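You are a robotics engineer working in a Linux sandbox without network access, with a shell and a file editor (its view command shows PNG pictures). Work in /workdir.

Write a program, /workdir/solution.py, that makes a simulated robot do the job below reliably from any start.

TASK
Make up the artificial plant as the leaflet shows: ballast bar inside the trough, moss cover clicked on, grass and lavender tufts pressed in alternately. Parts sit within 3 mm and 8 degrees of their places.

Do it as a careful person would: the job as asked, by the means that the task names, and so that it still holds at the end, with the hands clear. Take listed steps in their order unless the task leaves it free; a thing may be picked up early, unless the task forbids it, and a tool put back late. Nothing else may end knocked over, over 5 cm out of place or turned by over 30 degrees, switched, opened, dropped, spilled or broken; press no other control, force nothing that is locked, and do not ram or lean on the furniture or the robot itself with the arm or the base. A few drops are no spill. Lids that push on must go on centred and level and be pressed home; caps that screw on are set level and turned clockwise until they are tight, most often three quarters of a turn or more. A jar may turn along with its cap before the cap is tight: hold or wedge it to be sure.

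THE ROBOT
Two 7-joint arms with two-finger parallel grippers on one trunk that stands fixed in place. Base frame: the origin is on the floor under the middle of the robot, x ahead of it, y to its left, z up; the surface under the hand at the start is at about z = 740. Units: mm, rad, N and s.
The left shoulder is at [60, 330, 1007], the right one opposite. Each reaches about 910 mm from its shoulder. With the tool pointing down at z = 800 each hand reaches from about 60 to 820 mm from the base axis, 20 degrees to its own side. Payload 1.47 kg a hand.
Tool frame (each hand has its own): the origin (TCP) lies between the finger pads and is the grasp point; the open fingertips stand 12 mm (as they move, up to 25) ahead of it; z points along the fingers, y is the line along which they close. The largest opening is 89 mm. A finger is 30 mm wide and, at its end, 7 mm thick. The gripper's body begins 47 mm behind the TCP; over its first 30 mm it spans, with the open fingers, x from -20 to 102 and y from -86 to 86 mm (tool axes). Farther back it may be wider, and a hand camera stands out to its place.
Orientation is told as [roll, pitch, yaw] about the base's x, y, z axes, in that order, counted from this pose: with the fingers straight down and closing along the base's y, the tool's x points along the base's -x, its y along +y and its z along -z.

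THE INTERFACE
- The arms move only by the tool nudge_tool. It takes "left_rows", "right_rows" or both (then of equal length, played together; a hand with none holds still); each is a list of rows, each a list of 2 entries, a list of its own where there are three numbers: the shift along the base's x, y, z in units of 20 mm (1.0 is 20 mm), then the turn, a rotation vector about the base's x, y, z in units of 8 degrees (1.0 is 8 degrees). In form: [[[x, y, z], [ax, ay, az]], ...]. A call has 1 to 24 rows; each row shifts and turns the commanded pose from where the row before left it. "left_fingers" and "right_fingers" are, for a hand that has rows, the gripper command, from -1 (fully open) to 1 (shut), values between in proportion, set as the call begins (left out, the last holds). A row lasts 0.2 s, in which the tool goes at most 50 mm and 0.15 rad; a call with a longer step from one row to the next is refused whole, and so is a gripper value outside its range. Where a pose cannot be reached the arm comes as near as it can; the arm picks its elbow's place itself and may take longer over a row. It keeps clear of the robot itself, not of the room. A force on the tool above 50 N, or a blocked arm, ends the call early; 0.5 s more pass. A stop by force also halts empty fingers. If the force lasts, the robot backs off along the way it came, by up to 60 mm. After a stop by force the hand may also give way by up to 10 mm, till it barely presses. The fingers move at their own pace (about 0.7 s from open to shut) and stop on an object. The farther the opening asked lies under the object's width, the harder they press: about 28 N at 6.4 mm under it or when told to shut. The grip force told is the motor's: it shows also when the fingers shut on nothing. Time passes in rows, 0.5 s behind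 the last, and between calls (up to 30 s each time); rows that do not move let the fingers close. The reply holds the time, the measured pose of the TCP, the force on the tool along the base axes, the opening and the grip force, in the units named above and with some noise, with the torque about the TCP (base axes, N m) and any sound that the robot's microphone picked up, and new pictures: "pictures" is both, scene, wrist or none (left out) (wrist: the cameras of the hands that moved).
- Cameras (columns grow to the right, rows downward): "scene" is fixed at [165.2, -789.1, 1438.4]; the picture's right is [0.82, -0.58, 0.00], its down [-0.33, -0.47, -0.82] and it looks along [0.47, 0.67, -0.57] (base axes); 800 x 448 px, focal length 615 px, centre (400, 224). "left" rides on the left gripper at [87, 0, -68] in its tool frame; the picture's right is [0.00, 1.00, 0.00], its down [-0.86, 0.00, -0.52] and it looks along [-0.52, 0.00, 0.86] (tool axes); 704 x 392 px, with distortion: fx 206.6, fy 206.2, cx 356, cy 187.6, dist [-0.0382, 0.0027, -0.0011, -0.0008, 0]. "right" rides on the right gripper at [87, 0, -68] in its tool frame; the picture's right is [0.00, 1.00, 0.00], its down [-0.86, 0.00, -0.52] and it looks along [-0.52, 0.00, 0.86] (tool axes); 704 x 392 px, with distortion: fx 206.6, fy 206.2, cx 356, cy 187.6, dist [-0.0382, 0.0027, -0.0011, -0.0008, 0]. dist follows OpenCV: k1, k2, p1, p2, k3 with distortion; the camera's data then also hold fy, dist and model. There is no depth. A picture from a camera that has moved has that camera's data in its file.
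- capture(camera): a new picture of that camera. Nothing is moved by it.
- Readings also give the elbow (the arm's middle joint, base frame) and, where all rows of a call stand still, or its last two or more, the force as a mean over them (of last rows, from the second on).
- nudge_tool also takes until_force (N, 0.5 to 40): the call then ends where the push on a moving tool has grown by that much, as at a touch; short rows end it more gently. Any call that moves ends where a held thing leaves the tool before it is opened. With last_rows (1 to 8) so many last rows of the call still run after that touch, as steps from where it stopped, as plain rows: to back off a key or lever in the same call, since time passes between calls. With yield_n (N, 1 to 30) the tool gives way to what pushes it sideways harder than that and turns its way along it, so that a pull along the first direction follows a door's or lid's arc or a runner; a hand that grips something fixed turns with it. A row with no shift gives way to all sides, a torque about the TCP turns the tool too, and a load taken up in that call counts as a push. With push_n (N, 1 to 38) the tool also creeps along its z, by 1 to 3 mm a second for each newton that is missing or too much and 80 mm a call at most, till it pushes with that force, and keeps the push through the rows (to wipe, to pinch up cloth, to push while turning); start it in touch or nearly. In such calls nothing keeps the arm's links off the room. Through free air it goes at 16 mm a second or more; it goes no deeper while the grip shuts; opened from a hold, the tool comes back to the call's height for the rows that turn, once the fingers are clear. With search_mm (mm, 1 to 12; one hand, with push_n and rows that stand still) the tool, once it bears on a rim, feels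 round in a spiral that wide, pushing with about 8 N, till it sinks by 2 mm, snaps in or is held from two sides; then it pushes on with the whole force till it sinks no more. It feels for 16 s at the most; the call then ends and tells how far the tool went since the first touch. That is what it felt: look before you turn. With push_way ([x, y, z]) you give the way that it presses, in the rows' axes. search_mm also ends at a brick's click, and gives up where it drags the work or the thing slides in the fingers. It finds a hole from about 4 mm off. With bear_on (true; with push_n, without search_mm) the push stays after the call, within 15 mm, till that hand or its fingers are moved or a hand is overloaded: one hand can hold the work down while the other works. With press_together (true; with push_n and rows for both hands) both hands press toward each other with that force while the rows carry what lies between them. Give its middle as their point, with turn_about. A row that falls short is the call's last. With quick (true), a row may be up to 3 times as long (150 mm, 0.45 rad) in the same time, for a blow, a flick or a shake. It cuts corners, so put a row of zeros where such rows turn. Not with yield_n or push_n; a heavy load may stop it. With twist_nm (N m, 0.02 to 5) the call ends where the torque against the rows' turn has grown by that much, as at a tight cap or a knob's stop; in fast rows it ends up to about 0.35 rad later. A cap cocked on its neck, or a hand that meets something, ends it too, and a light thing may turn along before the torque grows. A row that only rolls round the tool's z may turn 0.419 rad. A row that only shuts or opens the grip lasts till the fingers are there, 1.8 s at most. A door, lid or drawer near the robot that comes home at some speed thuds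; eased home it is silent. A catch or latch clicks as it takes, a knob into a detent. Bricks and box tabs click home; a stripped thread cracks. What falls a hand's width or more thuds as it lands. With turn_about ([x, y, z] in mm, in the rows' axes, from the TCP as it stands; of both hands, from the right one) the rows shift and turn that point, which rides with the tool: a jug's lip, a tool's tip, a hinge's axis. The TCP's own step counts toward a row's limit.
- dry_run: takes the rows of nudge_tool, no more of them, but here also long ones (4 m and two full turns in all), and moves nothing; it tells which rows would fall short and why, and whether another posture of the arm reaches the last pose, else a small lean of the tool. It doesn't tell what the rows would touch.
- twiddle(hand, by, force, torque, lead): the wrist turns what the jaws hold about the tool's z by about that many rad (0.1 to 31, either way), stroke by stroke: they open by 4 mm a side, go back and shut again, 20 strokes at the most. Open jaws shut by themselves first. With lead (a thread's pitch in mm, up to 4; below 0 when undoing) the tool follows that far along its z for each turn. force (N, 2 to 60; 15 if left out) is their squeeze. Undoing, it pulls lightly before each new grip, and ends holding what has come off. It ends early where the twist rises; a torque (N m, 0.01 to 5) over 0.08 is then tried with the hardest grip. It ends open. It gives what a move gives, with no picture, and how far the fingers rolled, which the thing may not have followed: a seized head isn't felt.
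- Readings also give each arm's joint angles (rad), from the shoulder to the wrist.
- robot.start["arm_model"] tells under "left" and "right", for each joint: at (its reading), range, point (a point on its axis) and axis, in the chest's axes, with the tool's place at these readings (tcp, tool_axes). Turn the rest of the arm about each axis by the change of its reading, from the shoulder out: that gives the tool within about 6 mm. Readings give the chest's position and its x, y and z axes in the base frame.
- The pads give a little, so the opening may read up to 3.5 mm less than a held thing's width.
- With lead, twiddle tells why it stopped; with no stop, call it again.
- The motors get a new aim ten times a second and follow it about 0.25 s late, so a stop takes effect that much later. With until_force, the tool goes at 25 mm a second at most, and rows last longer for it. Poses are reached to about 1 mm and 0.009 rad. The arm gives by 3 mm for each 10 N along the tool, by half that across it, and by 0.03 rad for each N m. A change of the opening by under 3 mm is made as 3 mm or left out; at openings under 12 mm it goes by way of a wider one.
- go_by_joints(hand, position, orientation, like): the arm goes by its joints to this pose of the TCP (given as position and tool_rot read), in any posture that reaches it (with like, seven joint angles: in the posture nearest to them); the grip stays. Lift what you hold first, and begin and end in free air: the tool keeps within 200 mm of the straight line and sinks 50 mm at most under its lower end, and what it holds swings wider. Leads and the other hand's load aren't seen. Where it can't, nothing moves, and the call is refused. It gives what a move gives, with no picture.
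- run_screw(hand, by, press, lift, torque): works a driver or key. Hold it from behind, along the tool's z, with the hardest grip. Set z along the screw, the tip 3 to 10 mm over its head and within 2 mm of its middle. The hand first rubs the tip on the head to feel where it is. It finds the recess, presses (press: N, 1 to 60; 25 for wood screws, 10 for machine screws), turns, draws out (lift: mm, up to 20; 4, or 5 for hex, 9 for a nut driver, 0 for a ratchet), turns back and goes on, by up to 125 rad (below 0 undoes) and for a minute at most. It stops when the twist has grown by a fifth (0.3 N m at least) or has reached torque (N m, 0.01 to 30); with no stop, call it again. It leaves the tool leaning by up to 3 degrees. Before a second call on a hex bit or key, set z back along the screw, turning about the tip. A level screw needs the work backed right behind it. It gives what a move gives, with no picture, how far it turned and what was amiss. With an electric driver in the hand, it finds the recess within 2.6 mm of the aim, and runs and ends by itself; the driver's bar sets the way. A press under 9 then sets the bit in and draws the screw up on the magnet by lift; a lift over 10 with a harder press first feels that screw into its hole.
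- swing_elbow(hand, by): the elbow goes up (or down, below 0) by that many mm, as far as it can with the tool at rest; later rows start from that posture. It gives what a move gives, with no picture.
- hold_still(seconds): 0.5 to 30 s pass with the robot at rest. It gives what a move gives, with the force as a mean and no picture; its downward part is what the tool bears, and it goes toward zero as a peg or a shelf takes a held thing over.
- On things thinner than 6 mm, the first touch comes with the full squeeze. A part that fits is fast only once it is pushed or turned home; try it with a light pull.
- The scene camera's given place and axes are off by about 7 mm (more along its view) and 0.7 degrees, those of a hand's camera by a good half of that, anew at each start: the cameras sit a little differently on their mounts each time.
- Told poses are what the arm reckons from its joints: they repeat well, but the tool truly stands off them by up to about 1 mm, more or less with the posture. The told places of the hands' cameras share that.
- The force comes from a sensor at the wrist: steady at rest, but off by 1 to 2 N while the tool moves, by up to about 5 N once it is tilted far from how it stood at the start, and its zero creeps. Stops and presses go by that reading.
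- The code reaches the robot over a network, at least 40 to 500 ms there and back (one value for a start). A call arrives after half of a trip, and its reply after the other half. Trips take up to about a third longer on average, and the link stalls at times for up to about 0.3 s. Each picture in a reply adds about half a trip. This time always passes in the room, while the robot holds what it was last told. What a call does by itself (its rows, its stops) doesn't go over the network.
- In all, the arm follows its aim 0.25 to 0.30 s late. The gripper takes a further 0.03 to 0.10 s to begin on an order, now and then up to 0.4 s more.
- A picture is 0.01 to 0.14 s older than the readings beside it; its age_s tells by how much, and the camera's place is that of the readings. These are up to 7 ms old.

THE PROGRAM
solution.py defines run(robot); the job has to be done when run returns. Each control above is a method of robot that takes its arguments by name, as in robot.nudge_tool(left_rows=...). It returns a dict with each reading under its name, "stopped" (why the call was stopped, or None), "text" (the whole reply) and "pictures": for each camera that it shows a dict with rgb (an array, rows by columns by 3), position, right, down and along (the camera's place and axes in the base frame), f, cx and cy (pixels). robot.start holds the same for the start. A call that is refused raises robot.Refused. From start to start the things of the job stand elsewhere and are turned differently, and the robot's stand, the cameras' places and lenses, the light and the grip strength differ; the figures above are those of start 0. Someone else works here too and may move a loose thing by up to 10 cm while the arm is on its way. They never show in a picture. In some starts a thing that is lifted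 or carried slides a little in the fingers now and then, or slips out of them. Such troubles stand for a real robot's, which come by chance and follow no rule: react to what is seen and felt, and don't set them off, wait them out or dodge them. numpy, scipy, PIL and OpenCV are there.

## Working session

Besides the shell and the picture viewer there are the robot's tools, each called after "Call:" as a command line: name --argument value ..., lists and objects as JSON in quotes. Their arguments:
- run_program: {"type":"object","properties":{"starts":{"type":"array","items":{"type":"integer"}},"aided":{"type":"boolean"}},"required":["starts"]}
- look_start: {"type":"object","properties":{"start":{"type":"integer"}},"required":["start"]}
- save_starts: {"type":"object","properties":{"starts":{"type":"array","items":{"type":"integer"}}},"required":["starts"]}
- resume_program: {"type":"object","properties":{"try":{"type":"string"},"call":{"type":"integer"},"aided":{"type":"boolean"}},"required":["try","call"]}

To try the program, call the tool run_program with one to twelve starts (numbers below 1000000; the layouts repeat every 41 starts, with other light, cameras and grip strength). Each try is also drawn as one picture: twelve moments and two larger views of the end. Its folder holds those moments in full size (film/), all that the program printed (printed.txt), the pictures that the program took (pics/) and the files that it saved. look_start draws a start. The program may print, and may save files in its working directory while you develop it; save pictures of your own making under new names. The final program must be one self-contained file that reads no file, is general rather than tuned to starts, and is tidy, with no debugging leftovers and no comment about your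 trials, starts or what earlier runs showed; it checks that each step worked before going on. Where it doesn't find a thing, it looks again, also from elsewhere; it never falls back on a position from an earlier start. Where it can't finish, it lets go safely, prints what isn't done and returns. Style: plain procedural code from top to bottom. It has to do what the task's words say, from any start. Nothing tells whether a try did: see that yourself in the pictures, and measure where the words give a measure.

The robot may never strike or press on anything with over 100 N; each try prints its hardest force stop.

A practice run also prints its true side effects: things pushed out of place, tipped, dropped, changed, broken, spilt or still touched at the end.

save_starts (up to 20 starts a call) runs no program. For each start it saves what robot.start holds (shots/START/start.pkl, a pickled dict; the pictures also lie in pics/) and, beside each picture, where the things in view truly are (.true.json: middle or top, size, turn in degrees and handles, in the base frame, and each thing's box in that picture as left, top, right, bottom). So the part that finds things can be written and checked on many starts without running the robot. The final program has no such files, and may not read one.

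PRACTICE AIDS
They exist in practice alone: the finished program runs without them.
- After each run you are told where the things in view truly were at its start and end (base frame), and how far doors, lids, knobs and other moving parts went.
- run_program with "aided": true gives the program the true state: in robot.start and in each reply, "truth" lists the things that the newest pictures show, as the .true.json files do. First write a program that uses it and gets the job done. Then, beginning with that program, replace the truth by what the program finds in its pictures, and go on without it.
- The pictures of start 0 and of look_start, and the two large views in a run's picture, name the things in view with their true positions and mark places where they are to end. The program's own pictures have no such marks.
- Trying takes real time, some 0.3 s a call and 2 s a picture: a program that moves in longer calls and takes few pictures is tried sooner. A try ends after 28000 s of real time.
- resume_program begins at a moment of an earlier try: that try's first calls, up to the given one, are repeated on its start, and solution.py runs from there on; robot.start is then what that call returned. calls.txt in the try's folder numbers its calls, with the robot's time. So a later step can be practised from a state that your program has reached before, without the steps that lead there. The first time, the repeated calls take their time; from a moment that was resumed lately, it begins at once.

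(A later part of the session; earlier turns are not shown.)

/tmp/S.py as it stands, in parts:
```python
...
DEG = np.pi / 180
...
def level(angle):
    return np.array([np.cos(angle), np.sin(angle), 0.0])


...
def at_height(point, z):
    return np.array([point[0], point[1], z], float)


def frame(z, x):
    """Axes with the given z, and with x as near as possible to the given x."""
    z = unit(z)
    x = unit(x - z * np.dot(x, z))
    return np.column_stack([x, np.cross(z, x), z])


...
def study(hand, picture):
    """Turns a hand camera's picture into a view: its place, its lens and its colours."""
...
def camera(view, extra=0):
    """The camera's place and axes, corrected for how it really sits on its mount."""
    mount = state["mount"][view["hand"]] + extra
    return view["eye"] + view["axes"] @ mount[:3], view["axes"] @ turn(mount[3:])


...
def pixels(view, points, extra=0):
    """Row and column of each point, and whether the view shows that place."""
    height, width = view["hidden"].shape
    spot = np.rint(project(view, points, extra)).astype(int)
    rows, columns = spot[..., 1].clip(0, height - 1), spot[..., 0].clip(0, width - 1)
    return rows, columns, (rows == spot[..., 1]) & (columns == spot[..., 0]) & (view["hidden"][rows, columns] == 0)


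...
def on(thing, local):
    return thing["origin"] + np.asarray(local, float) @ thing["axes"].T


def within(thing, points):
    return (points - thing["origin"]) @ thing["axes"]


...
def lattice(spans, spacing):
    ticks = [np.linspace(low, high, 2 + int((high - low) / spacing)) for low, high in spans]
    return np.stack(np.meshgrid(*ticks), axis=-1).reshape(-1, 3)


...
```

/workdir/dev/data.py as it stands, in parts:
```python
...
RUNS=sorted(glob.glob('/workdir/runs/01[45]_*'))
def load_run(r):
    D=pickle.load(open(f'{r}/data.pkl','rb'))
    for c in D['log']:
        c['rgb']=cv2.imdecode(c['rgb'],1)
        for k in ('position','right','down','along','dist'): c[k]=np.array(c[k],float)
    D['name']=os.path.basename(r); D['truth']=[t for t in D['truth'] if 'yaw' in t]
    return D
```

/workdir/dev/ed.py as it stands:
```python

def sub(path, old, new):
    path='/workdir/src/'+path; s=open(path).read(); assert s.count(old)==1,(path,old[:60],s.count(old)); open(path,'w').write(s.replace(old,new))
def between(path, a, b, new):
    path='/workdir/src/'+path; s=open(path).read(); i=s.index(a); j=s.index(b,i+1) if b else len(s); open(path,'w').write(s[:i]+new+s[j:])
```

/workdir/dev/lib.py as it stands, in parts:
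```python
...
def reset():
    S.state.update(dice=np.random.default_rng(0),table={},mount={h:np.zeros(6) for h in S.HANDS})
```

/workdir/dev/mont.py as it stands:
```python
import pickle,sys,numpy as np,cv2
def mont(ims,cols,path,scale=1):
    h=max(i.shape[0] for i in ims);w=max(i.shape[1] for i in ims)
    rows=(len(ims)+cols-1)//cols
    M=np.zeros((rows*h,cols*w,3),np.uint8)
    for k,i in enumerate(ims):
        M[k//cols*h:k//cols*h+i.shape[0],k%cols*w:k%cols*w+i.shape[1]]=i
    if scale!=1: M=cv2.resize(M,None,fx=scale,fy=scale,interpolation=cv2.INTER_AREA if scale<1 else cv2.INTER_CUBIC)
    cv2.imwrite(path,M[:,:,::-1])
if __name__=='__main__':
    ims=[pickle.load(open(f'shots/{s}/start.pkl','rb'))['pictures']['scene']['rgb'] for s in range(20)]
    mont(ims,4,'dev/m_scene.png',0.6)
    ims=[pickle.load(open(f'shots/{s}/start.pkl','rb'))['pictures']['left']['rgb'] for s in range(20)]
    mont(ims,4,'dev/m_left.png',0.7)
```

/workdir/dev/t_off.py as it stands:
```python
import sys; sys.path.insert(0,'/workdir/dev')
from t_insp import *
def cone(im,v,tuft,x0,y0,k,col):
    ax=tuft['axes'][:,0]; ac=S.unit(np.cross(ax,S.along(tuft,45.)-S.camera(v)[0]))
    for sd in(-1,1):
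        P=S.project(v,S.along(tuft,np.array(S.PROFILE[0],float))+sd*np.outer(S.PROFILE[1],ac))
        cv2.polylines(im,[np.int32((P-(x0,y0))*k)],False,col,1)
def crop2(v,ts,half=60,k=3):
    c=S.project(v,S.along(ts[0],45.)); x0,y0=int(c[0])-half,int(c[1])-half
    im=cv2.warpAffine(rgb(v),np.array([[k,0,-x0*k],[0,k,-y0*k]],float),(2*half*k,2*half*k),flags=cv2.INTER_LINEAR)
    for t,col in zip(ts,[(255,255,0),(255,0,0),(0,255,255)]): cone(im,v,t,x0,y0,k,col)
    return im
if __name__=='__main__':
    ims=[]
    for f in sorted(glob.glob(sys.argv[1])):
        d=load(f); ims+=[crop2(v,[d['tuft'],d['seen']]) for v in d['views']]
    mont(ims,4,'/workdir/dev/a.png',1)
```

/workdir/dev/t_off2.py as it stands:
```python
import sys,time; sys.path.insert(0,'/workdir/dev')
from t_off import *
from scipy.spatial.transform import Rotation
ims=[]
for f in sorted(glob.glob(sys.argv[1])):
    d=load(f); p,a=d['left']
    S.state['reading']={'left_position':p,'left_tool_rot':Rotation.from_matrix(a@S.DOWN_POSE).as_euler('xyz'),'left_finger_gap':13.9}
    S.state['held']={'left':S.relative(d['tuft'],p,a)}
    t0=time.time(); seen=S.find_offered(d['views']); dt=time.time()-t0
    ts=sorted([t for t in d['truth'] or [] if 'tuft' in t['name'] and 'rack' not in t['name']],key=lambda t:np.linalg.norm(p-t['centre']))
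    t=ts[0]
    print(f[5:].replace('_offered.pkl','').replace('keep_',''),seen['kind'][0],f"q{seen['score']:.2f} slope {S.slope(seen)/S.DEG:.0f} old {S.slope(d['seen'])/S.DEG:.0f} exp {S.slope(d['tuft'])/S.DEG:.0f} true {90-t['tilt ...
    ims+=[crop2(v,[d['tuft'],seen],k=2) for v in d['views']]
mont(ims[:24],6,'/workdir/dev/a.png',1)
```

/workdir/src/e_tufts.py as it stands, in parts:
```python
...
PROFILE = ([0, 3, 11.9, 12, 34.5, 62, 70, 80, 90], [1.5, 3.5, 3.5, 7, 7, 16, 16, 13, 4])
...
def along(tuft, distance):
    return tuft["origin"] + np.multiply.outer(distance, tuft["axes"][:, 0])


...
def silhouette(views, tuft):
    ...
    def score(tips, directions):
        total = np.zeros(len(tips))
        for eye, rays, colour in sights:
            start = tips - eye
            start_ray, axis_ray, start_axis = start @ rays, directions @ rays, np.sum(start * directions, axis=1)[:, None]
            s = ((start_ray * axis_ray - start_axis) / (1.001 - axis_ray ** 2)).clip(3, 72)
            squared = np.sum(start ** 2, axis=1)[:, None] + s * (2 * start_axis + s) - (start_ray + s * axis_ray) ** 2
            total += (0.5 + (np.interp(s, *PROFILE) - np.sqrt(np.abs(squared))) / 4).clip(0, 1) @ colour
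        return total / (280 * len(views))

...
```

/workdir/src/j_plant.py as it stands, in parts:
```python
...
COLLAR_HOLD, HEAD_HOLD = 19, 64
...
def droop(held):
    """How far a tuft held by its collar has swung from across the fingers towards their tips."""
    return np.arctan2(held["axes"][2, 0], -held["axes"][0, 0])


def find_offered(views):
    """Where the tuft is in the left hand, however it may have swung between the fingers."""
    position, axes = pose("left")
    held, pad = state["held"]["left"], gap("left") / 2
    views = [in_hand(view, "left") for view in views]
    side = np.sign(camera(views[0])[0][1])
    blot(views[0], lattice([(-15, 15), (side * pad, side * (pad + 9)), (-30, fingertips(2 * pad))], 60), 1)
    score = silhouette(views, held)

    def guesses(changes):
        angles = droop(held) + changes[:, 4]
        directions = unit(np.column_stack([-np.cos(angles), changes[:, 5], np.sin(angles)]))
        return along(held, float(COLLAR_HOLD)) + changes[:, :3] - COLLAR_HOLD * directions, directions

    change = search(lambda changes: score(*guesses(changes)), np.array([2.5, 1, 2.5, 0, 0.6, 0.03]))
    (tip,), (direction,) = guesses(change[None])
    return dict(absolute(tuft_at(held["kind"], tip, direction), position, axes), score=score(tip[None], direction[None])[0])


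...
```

```bash
cd /workdir; python3 - <<'EOF'
import sys; sys.path.insert(0,'dev')
from ed import *
sub('e_tufts.py','.clip(3, 72)','.clip(3, 67)')
sub('e_tufts.py','(0.5 + (np.interp(s, *PROFILE) - np.sqrt','(0.5 + (1.1 * np.interp(s, *PROFILE) - np.sqrt')
sub('j_plant.py','''        angles = droop(held) + changes[:, 4]
''','''        angles = 20 * DEG + changes[:, 4]
''')
sub('j_plant.py','return along(held, float(COLLAR_HOLD)) + changes','return (0, 0, 18) + changes')
sub('j_plant.py','np.array([2.5, 1, 2.5, 0, 0.6, 0.03])','np.array([3, 1, 3.5, 0, 0.7, 0.03])')
EOF
python3 dev/t_off2.py 'runs/0[12]*/keep_*_offered.pkl' | awk 'NR<=14 || /start18/ || / l q/'
```

```text
016_start0/01 g q0.67 slope 7 old 34 exp 65 true -3 h-88 err [-0.  5. -4.] old [1. 7. 5.] exp [-0. 12. 10.] 0.5s
018_start0/01 g q0.50 slope 64 old 66 exp 65 true 65 h-88 err [-0.  4. -7.] old [ 0. -1. -1.] exp [-1.  3. -2.] 0.3s
018_start0/03 g q0.47 slope 65 old 62 exp 65 true 62 h-87 err [ 0.  4. -7.] old [ 1.  0. -3.] exp [ 0.  1. -3.] 0.3s
018_start0/05 g q0.51 slope 67 old 67 exp 65 true 65 h-87 err [ 1.  4. -7.] old [ 1. -0. -3.] exp [-0.  3. -3.] 0.4s
019_start1/01 g q0.48 slope 65 old 66 exp 65 true 64 h-91 err [ 0.  3. -7.] old [-1. -2. -2.] exp [ 0.  3. -4.] 0.4s
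019_start1/03 g q0.47 slope 66 old 66 exp 65 true 66 h-90 err [-0.  5. -5.] old [-1. -1. -2.] exp [ 1.  2. -2.] 0.4s
019_start1/05 g q0.53 slope 62 old 67 exp 65 true 64 h-93 err [-1.  5. -8.] old [ 1. -0. -0.] exp [ 0.  3. -4.] 0.4s
019_start1/07 g q0.49 slope 65 old 39 exp 65 true 64 h-89 err [ 1.  4. -5.] old [-4.  9.  1.] exp [ 1.  3. -2.] 0.4s
019_start1/08 g q0.68 slope 85 old 65 exp 65 true 89 h-80 err [ 1.  0. -6.] old [  1.   6. -11.] exp [ 1.  7. -3.] 0.4s
019_start1/10 g q0.49 slope 62 old 65 exp 65 true 64 h-90 err [ 0.  4. -7.] old [-1. -1. -4.] exp [ 0.  3. -3.] 0.4s
019_start1/12 l q0.38 slope 63 old 65 exp 65 true 64 h-92 err [-0.  3. -3.] old [ 0.  1. -0.] exp [ 1.  0. -1.] 0.4s
019_start1/14 l q0.35 slope 65 old 63 exp 65 true 63 h-91 err [ 0.  2. -3.] old [ 1. -0. -1.] exp [ 0.  1. -1.] 0.4s
020_start0/01 g q0.57 slope 65 old 65 exp 65 true 65 h-89 err [ 1.  1. -4.] old [ 2.  1. -3.] exp [-0.  2. -2.] 0.4s
020_start0/03 g q0.51 slope 62 old 67 exp 65 true 63 h-91 err [ 0.  3. -4.] old [ 1.  4. -6.] exp [-0.  3. -2.] 0.4s
020_start18/01 g q0.52 slope 62 old 31 exp 65 true 63 h-91 err [-1.  1. -4.] old [4. 6. 1.] exp [ 0.  2. -2.] 0.3s
020_start18/02 g q0.54 slope 87 old 71 exp 65 true 83 h102 err [-1. -2. -8.] old [-2.  2. -8.] exp [ 0.  6. -3.] 0.3s
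020_start18/04 g q0.52 slope 62 old 45 exp 65 true 64 h-92 err [-1.  2. -6.] old [-5.  4. -6.] exp [ 0.  3. -3.] 0.3s
020_start18/05 g q0.62 slope 80 old 78 exp 65 true 83 h-91 err [-1.  0. -8.] old [-1. -3. -5.] exp [-0.  1. -6.] 0.3s
020_start18/06 g q0.54 slope 65 old 71 exp 65 true 71 h-91 err [-1.  2. -5.] old [-1. -1. -3.] exp [-0. -1. -7.] 0.3s
020_start18/08 g q0.48 slope 63 old 26 exp 65 true 65 h-91 err [-0.  3. -4.] old [ 2. 10.  4.] exp [ 1.  3. -0.] 0.4s
```

```bash
cd /workdir; sed -i 's/\.clip(3, 67)/.clip(3, 63)/' src/e_tufts.py; awk '$2>200 && $2<204 && $4=="capture"' runs/020_start18/calls.txt; grep -E "aside" runs/020_*/printed.txt | cut -c1-100; awk '$4=="capture"{printf "%s:%s ",$1,$2}' runs/020_start6/calls.txt | cut -c1-500; ls runs/020_start6/pics | head -8
```

```text
117 202.6 s capture
runs/020_start0/printed.txt:70 trough aside [-0.21  0.39  0.  ] 0.66 0.96
runs/020_start0/printed.txt:164 trough aside [-0.43  0.53  0.  ] 1.54 1.00
runs/020_start10/printed.txt:139 trough aside [-0.  0.  0.] 0.00 0.95
runs/020_start10/printed.txt:171 trough aside [-1.1  -1.16  0.  ] 1.62 0.95
runs/020_start14/printed.txt:100 trough aside [-1.37  0.72  0.  ] 1.61 1.00
runs/020_start14/printed.txt:134 trough aside [1.77 1.31 0.  ] 2.62 1.00
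runs/020_start18/printed.txt:166 trough aside [ 0.25 -2.39  0.  ] 3.55 0.95
runs/020_start18/printed.txt:202 trough aside [ 0.26 -0.5   0.  ] 0.81 0.49
runs/020_start18/printed.txt:295 trough aside [-0.17 -0.61  0.  ] 1.02 0.49
runs/020_start18/printed.txt:391 trough aside [-0.09 -0.92  0.  ] 1.19 0.59
runs/020_start18/printed.txt:454 trough aside [-0.2  -1.74  0.  ] 3.32 0.81
runs/020_start2/printed.txt:66 trough aside [-0. -0.  0.] 0.00 0.88
runs/020_start2/printed.txt:100 trough aside [0.57 0.04 0.  ] 0.73 0.91
runs/020_start3/printed.txt:66 trough aside [-3.16 -0.47  0.  ] 3.24 1.00
runs/020_start3/printed.txt:102 trough aside [-0.25 -0.01  0.  ] 0.52 0.88
runs/020_start37/printed.txt:68 trough aside [-0.63 -0.63  0.  ] 1.52 1.00
runs/020_start37/printed.txt:106 trough aside [-1.04 -0.75  0.  ] 1.38 0.99
runs/020_start6/printed.txt:64 trough aside [ 0.24 -0.42  0.  ] 0.75 0.55
runs/020_start6/printed.txt:158 trough aside [ 1.84 -0.73  0.  ] 2.22 0.61
runs/020_start6/printed.txt:193 trough aside [-0.25 -0.58  0.  ] 0.80 0.51
runs/020_start6/printed.txt:316 trough aside [-0.73 -0.25  0.  ] 0.87 0.53
runs/020_start6/printed.txt:392 trough aside [-0.46 -0.08  0.  ] 0.60 0.51
runs/020_start6/printed.txt:486 trough aside [-0.52 -0.26  0.  ] 0.84 0.49
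5:9.6 8:12.4 12:16.5 15:19.2 19:27.1 22:31.5 25:35.3 28:39.4 31:42.9 34:47.8 42:64.3 50:79.6 53:82.4 57:90.3 60:94.0 71:117.1 74:119.7 78:123.8 81:126.6 85:136.2 88:140.2 97:157.9 106:171.3 108:172.5 111:174.5 114:177.3 122:192.7 130:205.6 133:208.4 146:226.7 149:229.3 153:234.4 156:237.1 160:244.4 177:273.8 180:276.6 184:284.5 187:287.3 191:296.7 194:300.2 202:316.2 210:328.5 213:331.2 217:335.9 229:350.6 232:353.2 236:357.6 239:361.0 243:371.7 246:375.1 254:391.8 262:405.1 265:407.7 269:414.9 
000_left.json
000_left.png
000_right.json
000_right.png
000_scene.json
000_scene.png
006_left.json
006_left.png
```

```bash
cd /workdir; python3 - <<'EOF'
import sys,glob,cv2; sys.path.insert(0,'dev')
from mont import mont
fs=[glob.glob(p)[0] for p in ('runs/020_start18/pics/11[78]_*.png','runs/020_start6/pics/04[23]_*.png','runs/020_start6/pics/12[23]_*.png','runs/020_start6/pics/20[23]_*.png')]
print(fs)
mont([cv2.imread(f)[:,:,::-1] for f in fs],2,'dev/a.png',1)
EOF
```

```text
Traceback (most recent call last):
  File "<stdin>", line 3, in <module>
IndexError: list index out of range
```

View /workdir/dev/a.png

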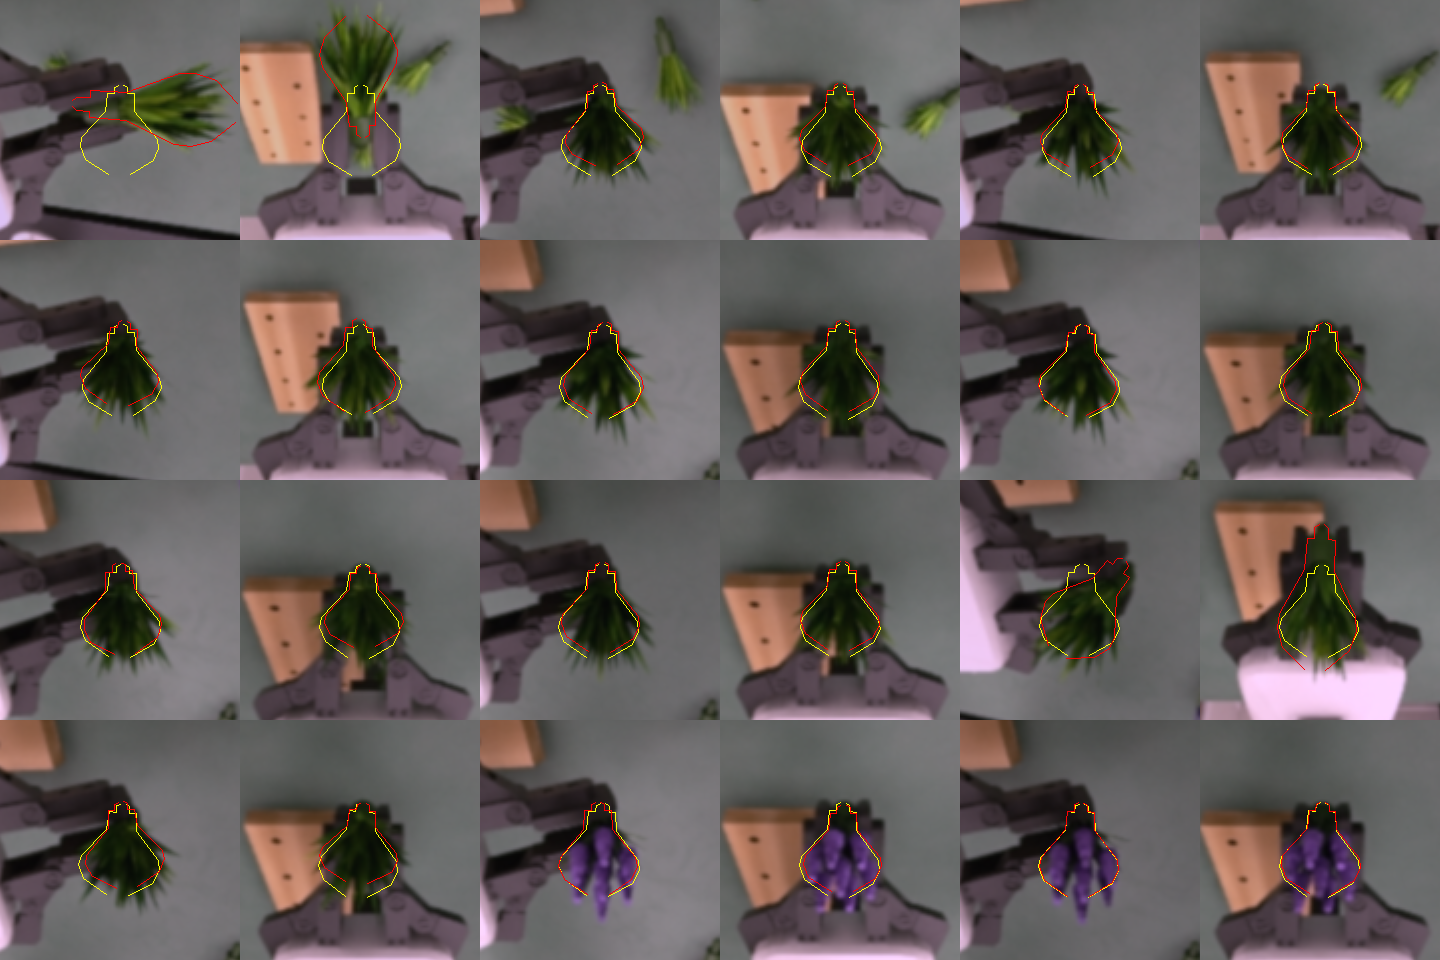

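```bash
cd /workdir; python3 - <<'EOF'
import sys,glob,cv2; sys.path.insert(0,'dev')
from mont import mont
def pic(run,call):
    caps=[int(l.split()[0]) for l in open(f'runs/{run}/calls.txt') if l.split()[-1]=='capture']
    fs=[f for f in sorted(glob.glob(f'runs/{run}/pics/*.png'),key=lambda f:int(f.split('/')[-1].split('_')[0])) if '/000_' not in f]
    print(len(caps),len(fs)); return fs[caps.index(call)]
fs=[pic('020_start18',117),pic('020_start6',42),pic('020_start6',122),pic('020_start6',202)]
print(fs)
mont([cv2.imread(f)[:,:,::-1] for f in fs],2,'dev/a.png',1)
EOF
```

```text
323 323
70 70
70 70
70 70
['runs/020_start18/pics/142_right.png', 'runs/020_start6/pics/051_right.png', 'runs/020_start6/pics/146_right.png', 'runs/020_start6/pics/235_right.png']
```

View /workdir/dev/a.png

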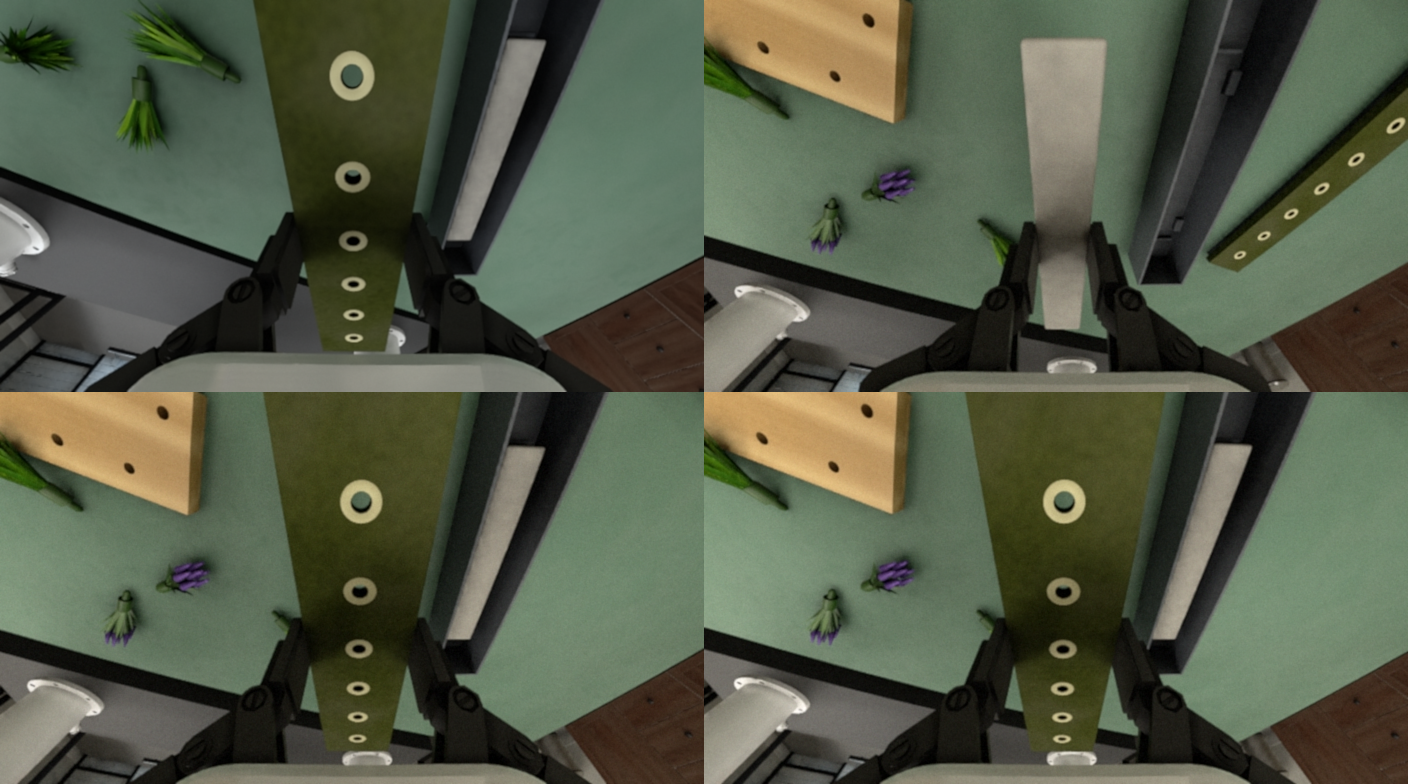

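```bash
cd /workdir; for k in trough planter cover bar rack; do echo "$k: $(grep -h -E "^[0-9]+ box <$k " runs/020_*/printed.txt runs/015_*/printed.txt | awk '{print $NF}' | sort -n | uniq -c | awk '{printf "%s×%s ",$2,$1}' | cut -c1-330)"; done; grep -h -E "bar seated" runs/020_*/printed.txt runs/015_*/printed.txt | cut -c1-90; grep -h "in hand" runs/020_*/printed.txt | awk '{$1="";print}' | cut -c1-70 | tr '\n' '|'; cat dev/t_box.py dev/data.py
```

```text
trough: 0.06×2 0.21×1 0.41×1 0.48×1 0.52×1 0.54×1 0.68×1 0.71×1 0.74×1 0.76×1 0.80×1 0.83×2 0.84×1 0.87×2 0.92×1 0.93×2 0.94×1 0.95×3 0.97×1 0.98×2 0.99×6 1.00×34 
planter: 0.59×1 0.61×1 0.62×2 0.63×1 0.64×3 0.68×1 0.70×2 0.72×3 0.73×3 0.75×1 0.79×1 0.80×2 0.81×1 0.83×2 0.84×1 0.85×2 0.86×4 0.87×2 0.88×5 0.89×2 0.90×1 0.94×1 0.96×3 0.99×2 1.00×6 
cover: 0.56×1 0.57×1 0.70×1 0.79×2 0.80×1 0.81×1 0.96×3 0.97×1 0.98×2 0.99×9 1.00×25 
bar: 0.71×1 0.74×1 0.76×1 0.82×1 0.89×1 0.91×1 0.98×2 0.99×2 1.00×15 
rack: 0.60×1 0.65×1 0.68×1 0.73×1 0.75×1 0.76×1 0.80×3 0.81×1 0.82×2 0.84×2 0.88×1 0.89×2 0.90×1 0.91×8 0.92×2 0.93×17 0.94×2 0.95×1 0.96×5 0.97×2 0.98×2 0.99×2 1.00×7 
86 bar seated [0.89 0.3  0.  ] [0.  0.  0.2] 1.00
154 bar seated [-0.47 -0.88  0.  ] [ 0.    0.   -0.21] 1.00
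116 bar seated [-0.1   0.35  0.  ] [0.   0.   0.12] 1.00
182 bar seated [-1.57 -0.32  0.  ] [ 0.    0.   -0.02] 1.00
81 bar seated [-0.84 -0.95  0.  ] [ 0.   0.  -0.3] 1.00
80 bar seated [ 0.15 -0.42  0.  ] [0. 0. 0.] 1.00
86 bar seated [-0.1   0.01  0.  ] [ 0.    0.   -0.22] 1.00
172 bar seated [-0.45 -0.21  0.  ] [ 0.   0.  -0.4] 1.00
 in hand [-1.34 -0.39 -0.66] 0.26 0.75 None None| in hand [ 0.43 -0.51 0.34] 0.08 1.00 [2, 3, 4, 5] 0.13| in hand [-0.35 -0.47 -0.83] 0.09 0.89 None None| in hand [-0.3 0.36 -0.24] 0.00 1.00 [2, 3, 4, 5] 0.13| in hand [ 0.31 1.4 -0.28] 0.78 0.87 None None| in hand [-0.19 -1.36 0.38] 0.20 1.00 [2, 3, 4, 5] 0.20| in hand [1.92 0.57 1.59] 0.89 0.88 None None| in hand [-0.44 -0.54 0.37] 0.08 1.00 [2, 3, 4, 5] 0.14| in hand [-1.13 -0.32 0.25] 0.17 1.00 [2, 3, 4, 5] 0.35| in hand [-0.92 -0.55 0.11] 0.01 1.00 [2, 3, 4, 5] 0.22| in hand [-1.31 -0.55 0.2 ] 0.07 1.00 [2, 3, 4, 5] 0.14| in hand [ 0.59 1.67 -0.91] 0.14 0.89 None None| in hand [1.31 1.38 0.18] 0.12 1.00 [1, 2, 3, 4] 0.19| in hand [ 0.44 0.7 -0.81] 0.17 0.88 None None| in hand [-0.71 0.41 0.2 ] 0.03 1.00 [1, 2, 3, 4] 0.13| in hand [-0.61 1.17 -0.53] 0.05 0.93 None None| in hand [0.25 0.77 0.52] 0.02 1.00 [2, 3, 4, 5] 0.19| in hand [-0.13 1.46 -0.02] 0.08 0.88 None None| in hand [0.13 1.37 0.56] 0.14 0.90 None None| in hand [-0.15 -1.43 0.14] 0.12 1.00 [2, 3, 4, 5] 0.22| in hand [-0.22 -1.16 0.13] 0.01 1.00 [2, 3, 4, 5] 0.21| in hand [-0.6 -1.01 0.16] 0.05 1.00 [2, 3, 4, 5] 0.17| in hand [-0.52 -1.26 -0.13] 0.01 1.00 [2, 3, 4, 5] 0.22|import sys,time; sys.path.insert(0,'/workdir/dev')
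from data import *; from lib import *
for r in RUNS:
    D=load_run(r); reset(); t0=time.time()
    V=[S.study(c['hand'],c) for c in D['log'] if c['tag']=='survey']
    L=S.find_leaflet(V); out=D['name']
    tl=[t for t in D['truth'] if t['name']=='leaflet']
    if L is None: out+=' no leaflet'
    else:
        for v in V: S.blot(v,S.leaflet_corners(L))
        out+=f" L {(L['origin'][:2]-tl[0]['centre'][:2]).round() if tl else L['origin'].round()} {np.degrees(S.wrap(S.bearing(L['axes'][:,0])-np.radians(tl[0]['yaw'] if tl else 0),np.pi)):.0f}"
    for k in ('trough','bar','cover','rack'):
        b=S.find_box(k,V); t=[t for t in D['truth'] if k in t['name']][0]
        if b is None: out+=f' | {k} none'; continue
        out+=f" | {k} {(b['origin'][:2]-t['centre'][:2]).round(1)} {np.degrees(S.wrap(S.bearing(b['axes'][:,0])-np.radians(t['yaw']),np.pi)):.1f} {b['fit']:.2f}"
    print(out,round(time.time()-t0,1))
import pickle,cv2,numpy as np,glob,os
RUNS=sorted(glob.glob('/workdir/runs/01[45]_*'))
def load_run(r):
    D=pickle.load(open(f'{r}/data.pkl','rb'))
    for c in D['log']:
        c['rgb']=cv2.imdecode(c['rgb'],1)
        for k in ('position','right','down','along','dist'): c[k]=np.array(c[k],float)
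    D['name']=os.path.basename(r); D['truth']=[t for t in D['truth'] if 'yaw' in t]
    return D
```

```bash
cd /workdir; cat > dev/t_wall.py <<'EOF'
import sys,time; sys.path.insert(0,'/workdir/dev')
from data import *; from lib import *
np.set_printoptions(precision=2,suppress=True)
for r in RUNS:
    D=load_run(r); reset()
    V=[S.study(c['hand'],c) for c in D['log'] if c['tag']=='survey']
    t=[t for t in D['truth'] if 'trough' in t['name']][0]
    box={'kind':'trough','origin':S.at_height(t['centre'],790),'axes':S.frame(S.UP,S.level(np.radians(t['yaw'])))}
    wall,foot=[],[]
    for v in V:
        e=S.within(box,S.camera(v)[0])
        if abs(e[1])<150: continue
        s=np.sign(e[1])
        for pts,acc in ((S.lattice([(-120,120),(s*29,s*29),(-42,-25)],8),wall),(S.lattice([(-120,120),(s*38,s*45),(-50,-50)],8),foot)):
            rr,cc,seen=S.pixels(v,S.on(box,pts))
            if seen.sum()>20: acc.append(np.median(v['tint'][rr[seen],cc[seen]],axis=0))
    print(D['name'],'wall',*wall[:3],'foot',*foot[:3])
EOF
python3 dev/t_wall.py
```

```text
014_start43 wall [ 0.09  0.09 -1.17] [ 0.1   0.15 -0.77] [ 0.1   0.09 -1.14] foot [-0.05 -0.05 -0.54] [-0.02 -0.   -0.23] [-0.03 -0.03 -0.42]
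014_start47 wall [ 0.11  0.16 -0.77] [ 0.1   0.15 -0.85] foot [-0.02  0.02 -0.65] [-0.01  0.01 -0.53]
015_start41 wall [ 0.09  0.13 -1.03] [ 0.05  0.07 -0.54] [ 0.09  0.13 -1.04] foot [-0.02 -0.01 -0.22] [ 0.    0.01 -0.23] [-0.01 -0.   -0.23]
015_start42 wall [ 0.09  0.12 -1.13] [ 0.08  0.11 -1.15] foot [-0.03 -0.01 -0.21] [-0.01 -0.   -0.21]
015_start44 wall [ 0.03  0.04 -0.41] [ 0.11  0.13 -0.6 ] foot [ 0.01  0.01 -0.22] [-0.01 -0.   -0.33]
015_start45 wall [ 0.09  0.13 -0.97] [ 0.09  0.13 -0.91] [ 0.14  0.14 -0.52] foot [-0.03 -0.02 -0.42] [-0.01 -0.01 -0.3 ] [ 0.02  0.02 -0.35]
015_start46 wall foot
015_start49 wall foot
015_start53 wall [ 0.08  0.09 -1.16] [ 0.09  0.13 -0.71] [ 0.08  0.1  -1.24] foot [-0.03 -0.03 -0.35] [-0.01  0.   -0.15] [-0.02 -0.02 -0.38]
015_start54 wall [ 0.05  0.08 -0.45] foot [ 0.    0.01 -0.13]
015_start55 wall [ 0.1   0.16 -0.84] [ 0.1   0.16 -0.86] [ 0.03  0.05 -0.55] foot [-0.01 -0.01 -0.23] [-0.01 -0.   -0.25] [ 0.    0.01 -0.28]
015_start56 wall foot
015_start57 wall [ 0.1   0.06 -1.02] [ 0.13  0.13 -0.75] [ 0.14  0.14 -0.76] foot [ 0.01  0.   -0.36] [-0.01 -0.01 -0.31] [-0.01  0.   -0.33]
015_start59 wall [ 0.12  0.15 -0.71] [ 0.13  0.14 -0.64] foot [-0.02 -0.01 -0.31] [-0.03 -0.01 -0.37]
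```

```bash
cd /workdir; python3 - <<'EOF'
import cv2,numpy as np
np.set_printoptions(precision=2,suppress=True)
for f,pts in (('runs/020_start18/pics/142_right.png',[(478,30),(462,100),(447,170),(458,30),(444,100),(436,170),(640,120),(590,20)]),('runs/020_start6/pics/146_right.png',[(478,30),(462,100),(447,170),(460,30),(446,100),(436,170),(640,120),(590,20)]),('runs/020_start6/pics/051_right.png',[(490,30),(470,100),(450,170),(470,30),(452,100),(436,170),(620,60),(570,20)])):
    L=np.log(cv2.GaussianBlur(cv2.imread(f)[:,:,::-1].astype(np.float32),(0,0),1.5)+6)
    T=np.dstack([L[...,0]-L[...,1],L[...,2]-L[...,1],L[...,1]]); ref=T[pts[6][1],pts[6][0]]
    print('wall',*[T[y,x]-ref for x,y in pts[:3]],'foot',*[T[y,x]-ref for x,y in pts[3:6]],'inner',T[20,pts[7][0]]-ref)
EOF
```

```text
wall [ 0.04  0.09 -1.42] [ 0.05  0.08 -1.46] [ 0.05  0.07 -1.42] foot [-0.    0.   -0.49] [ 0.04  0.02 -0.45] [-0.04 -0.04 -0.78] inner [ 0.17  0.22 -0.96]
wall [ 0.03  0.04 -1.47] [ 0.01  0.01 -1.68] [ 0.04  0.02 -1.51] foot [ 0.02 -0.01 -0.47] [ 0.06  0.02 -0.49] [ 0.02 -0.02 -0.69] inner [ 0.17  0.2  -1.36]
wall [ 0.06  0.05 -1.18] [ 0.04  0.04 -1.41] [ 0.05  0.05 -1.33] foot [-0.02 -0.05 -0.63] [ 0.03 -0.   -0.56] [ 0.04  0.   -0.53] inner [ 0.12  0.24 -1.87]
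```

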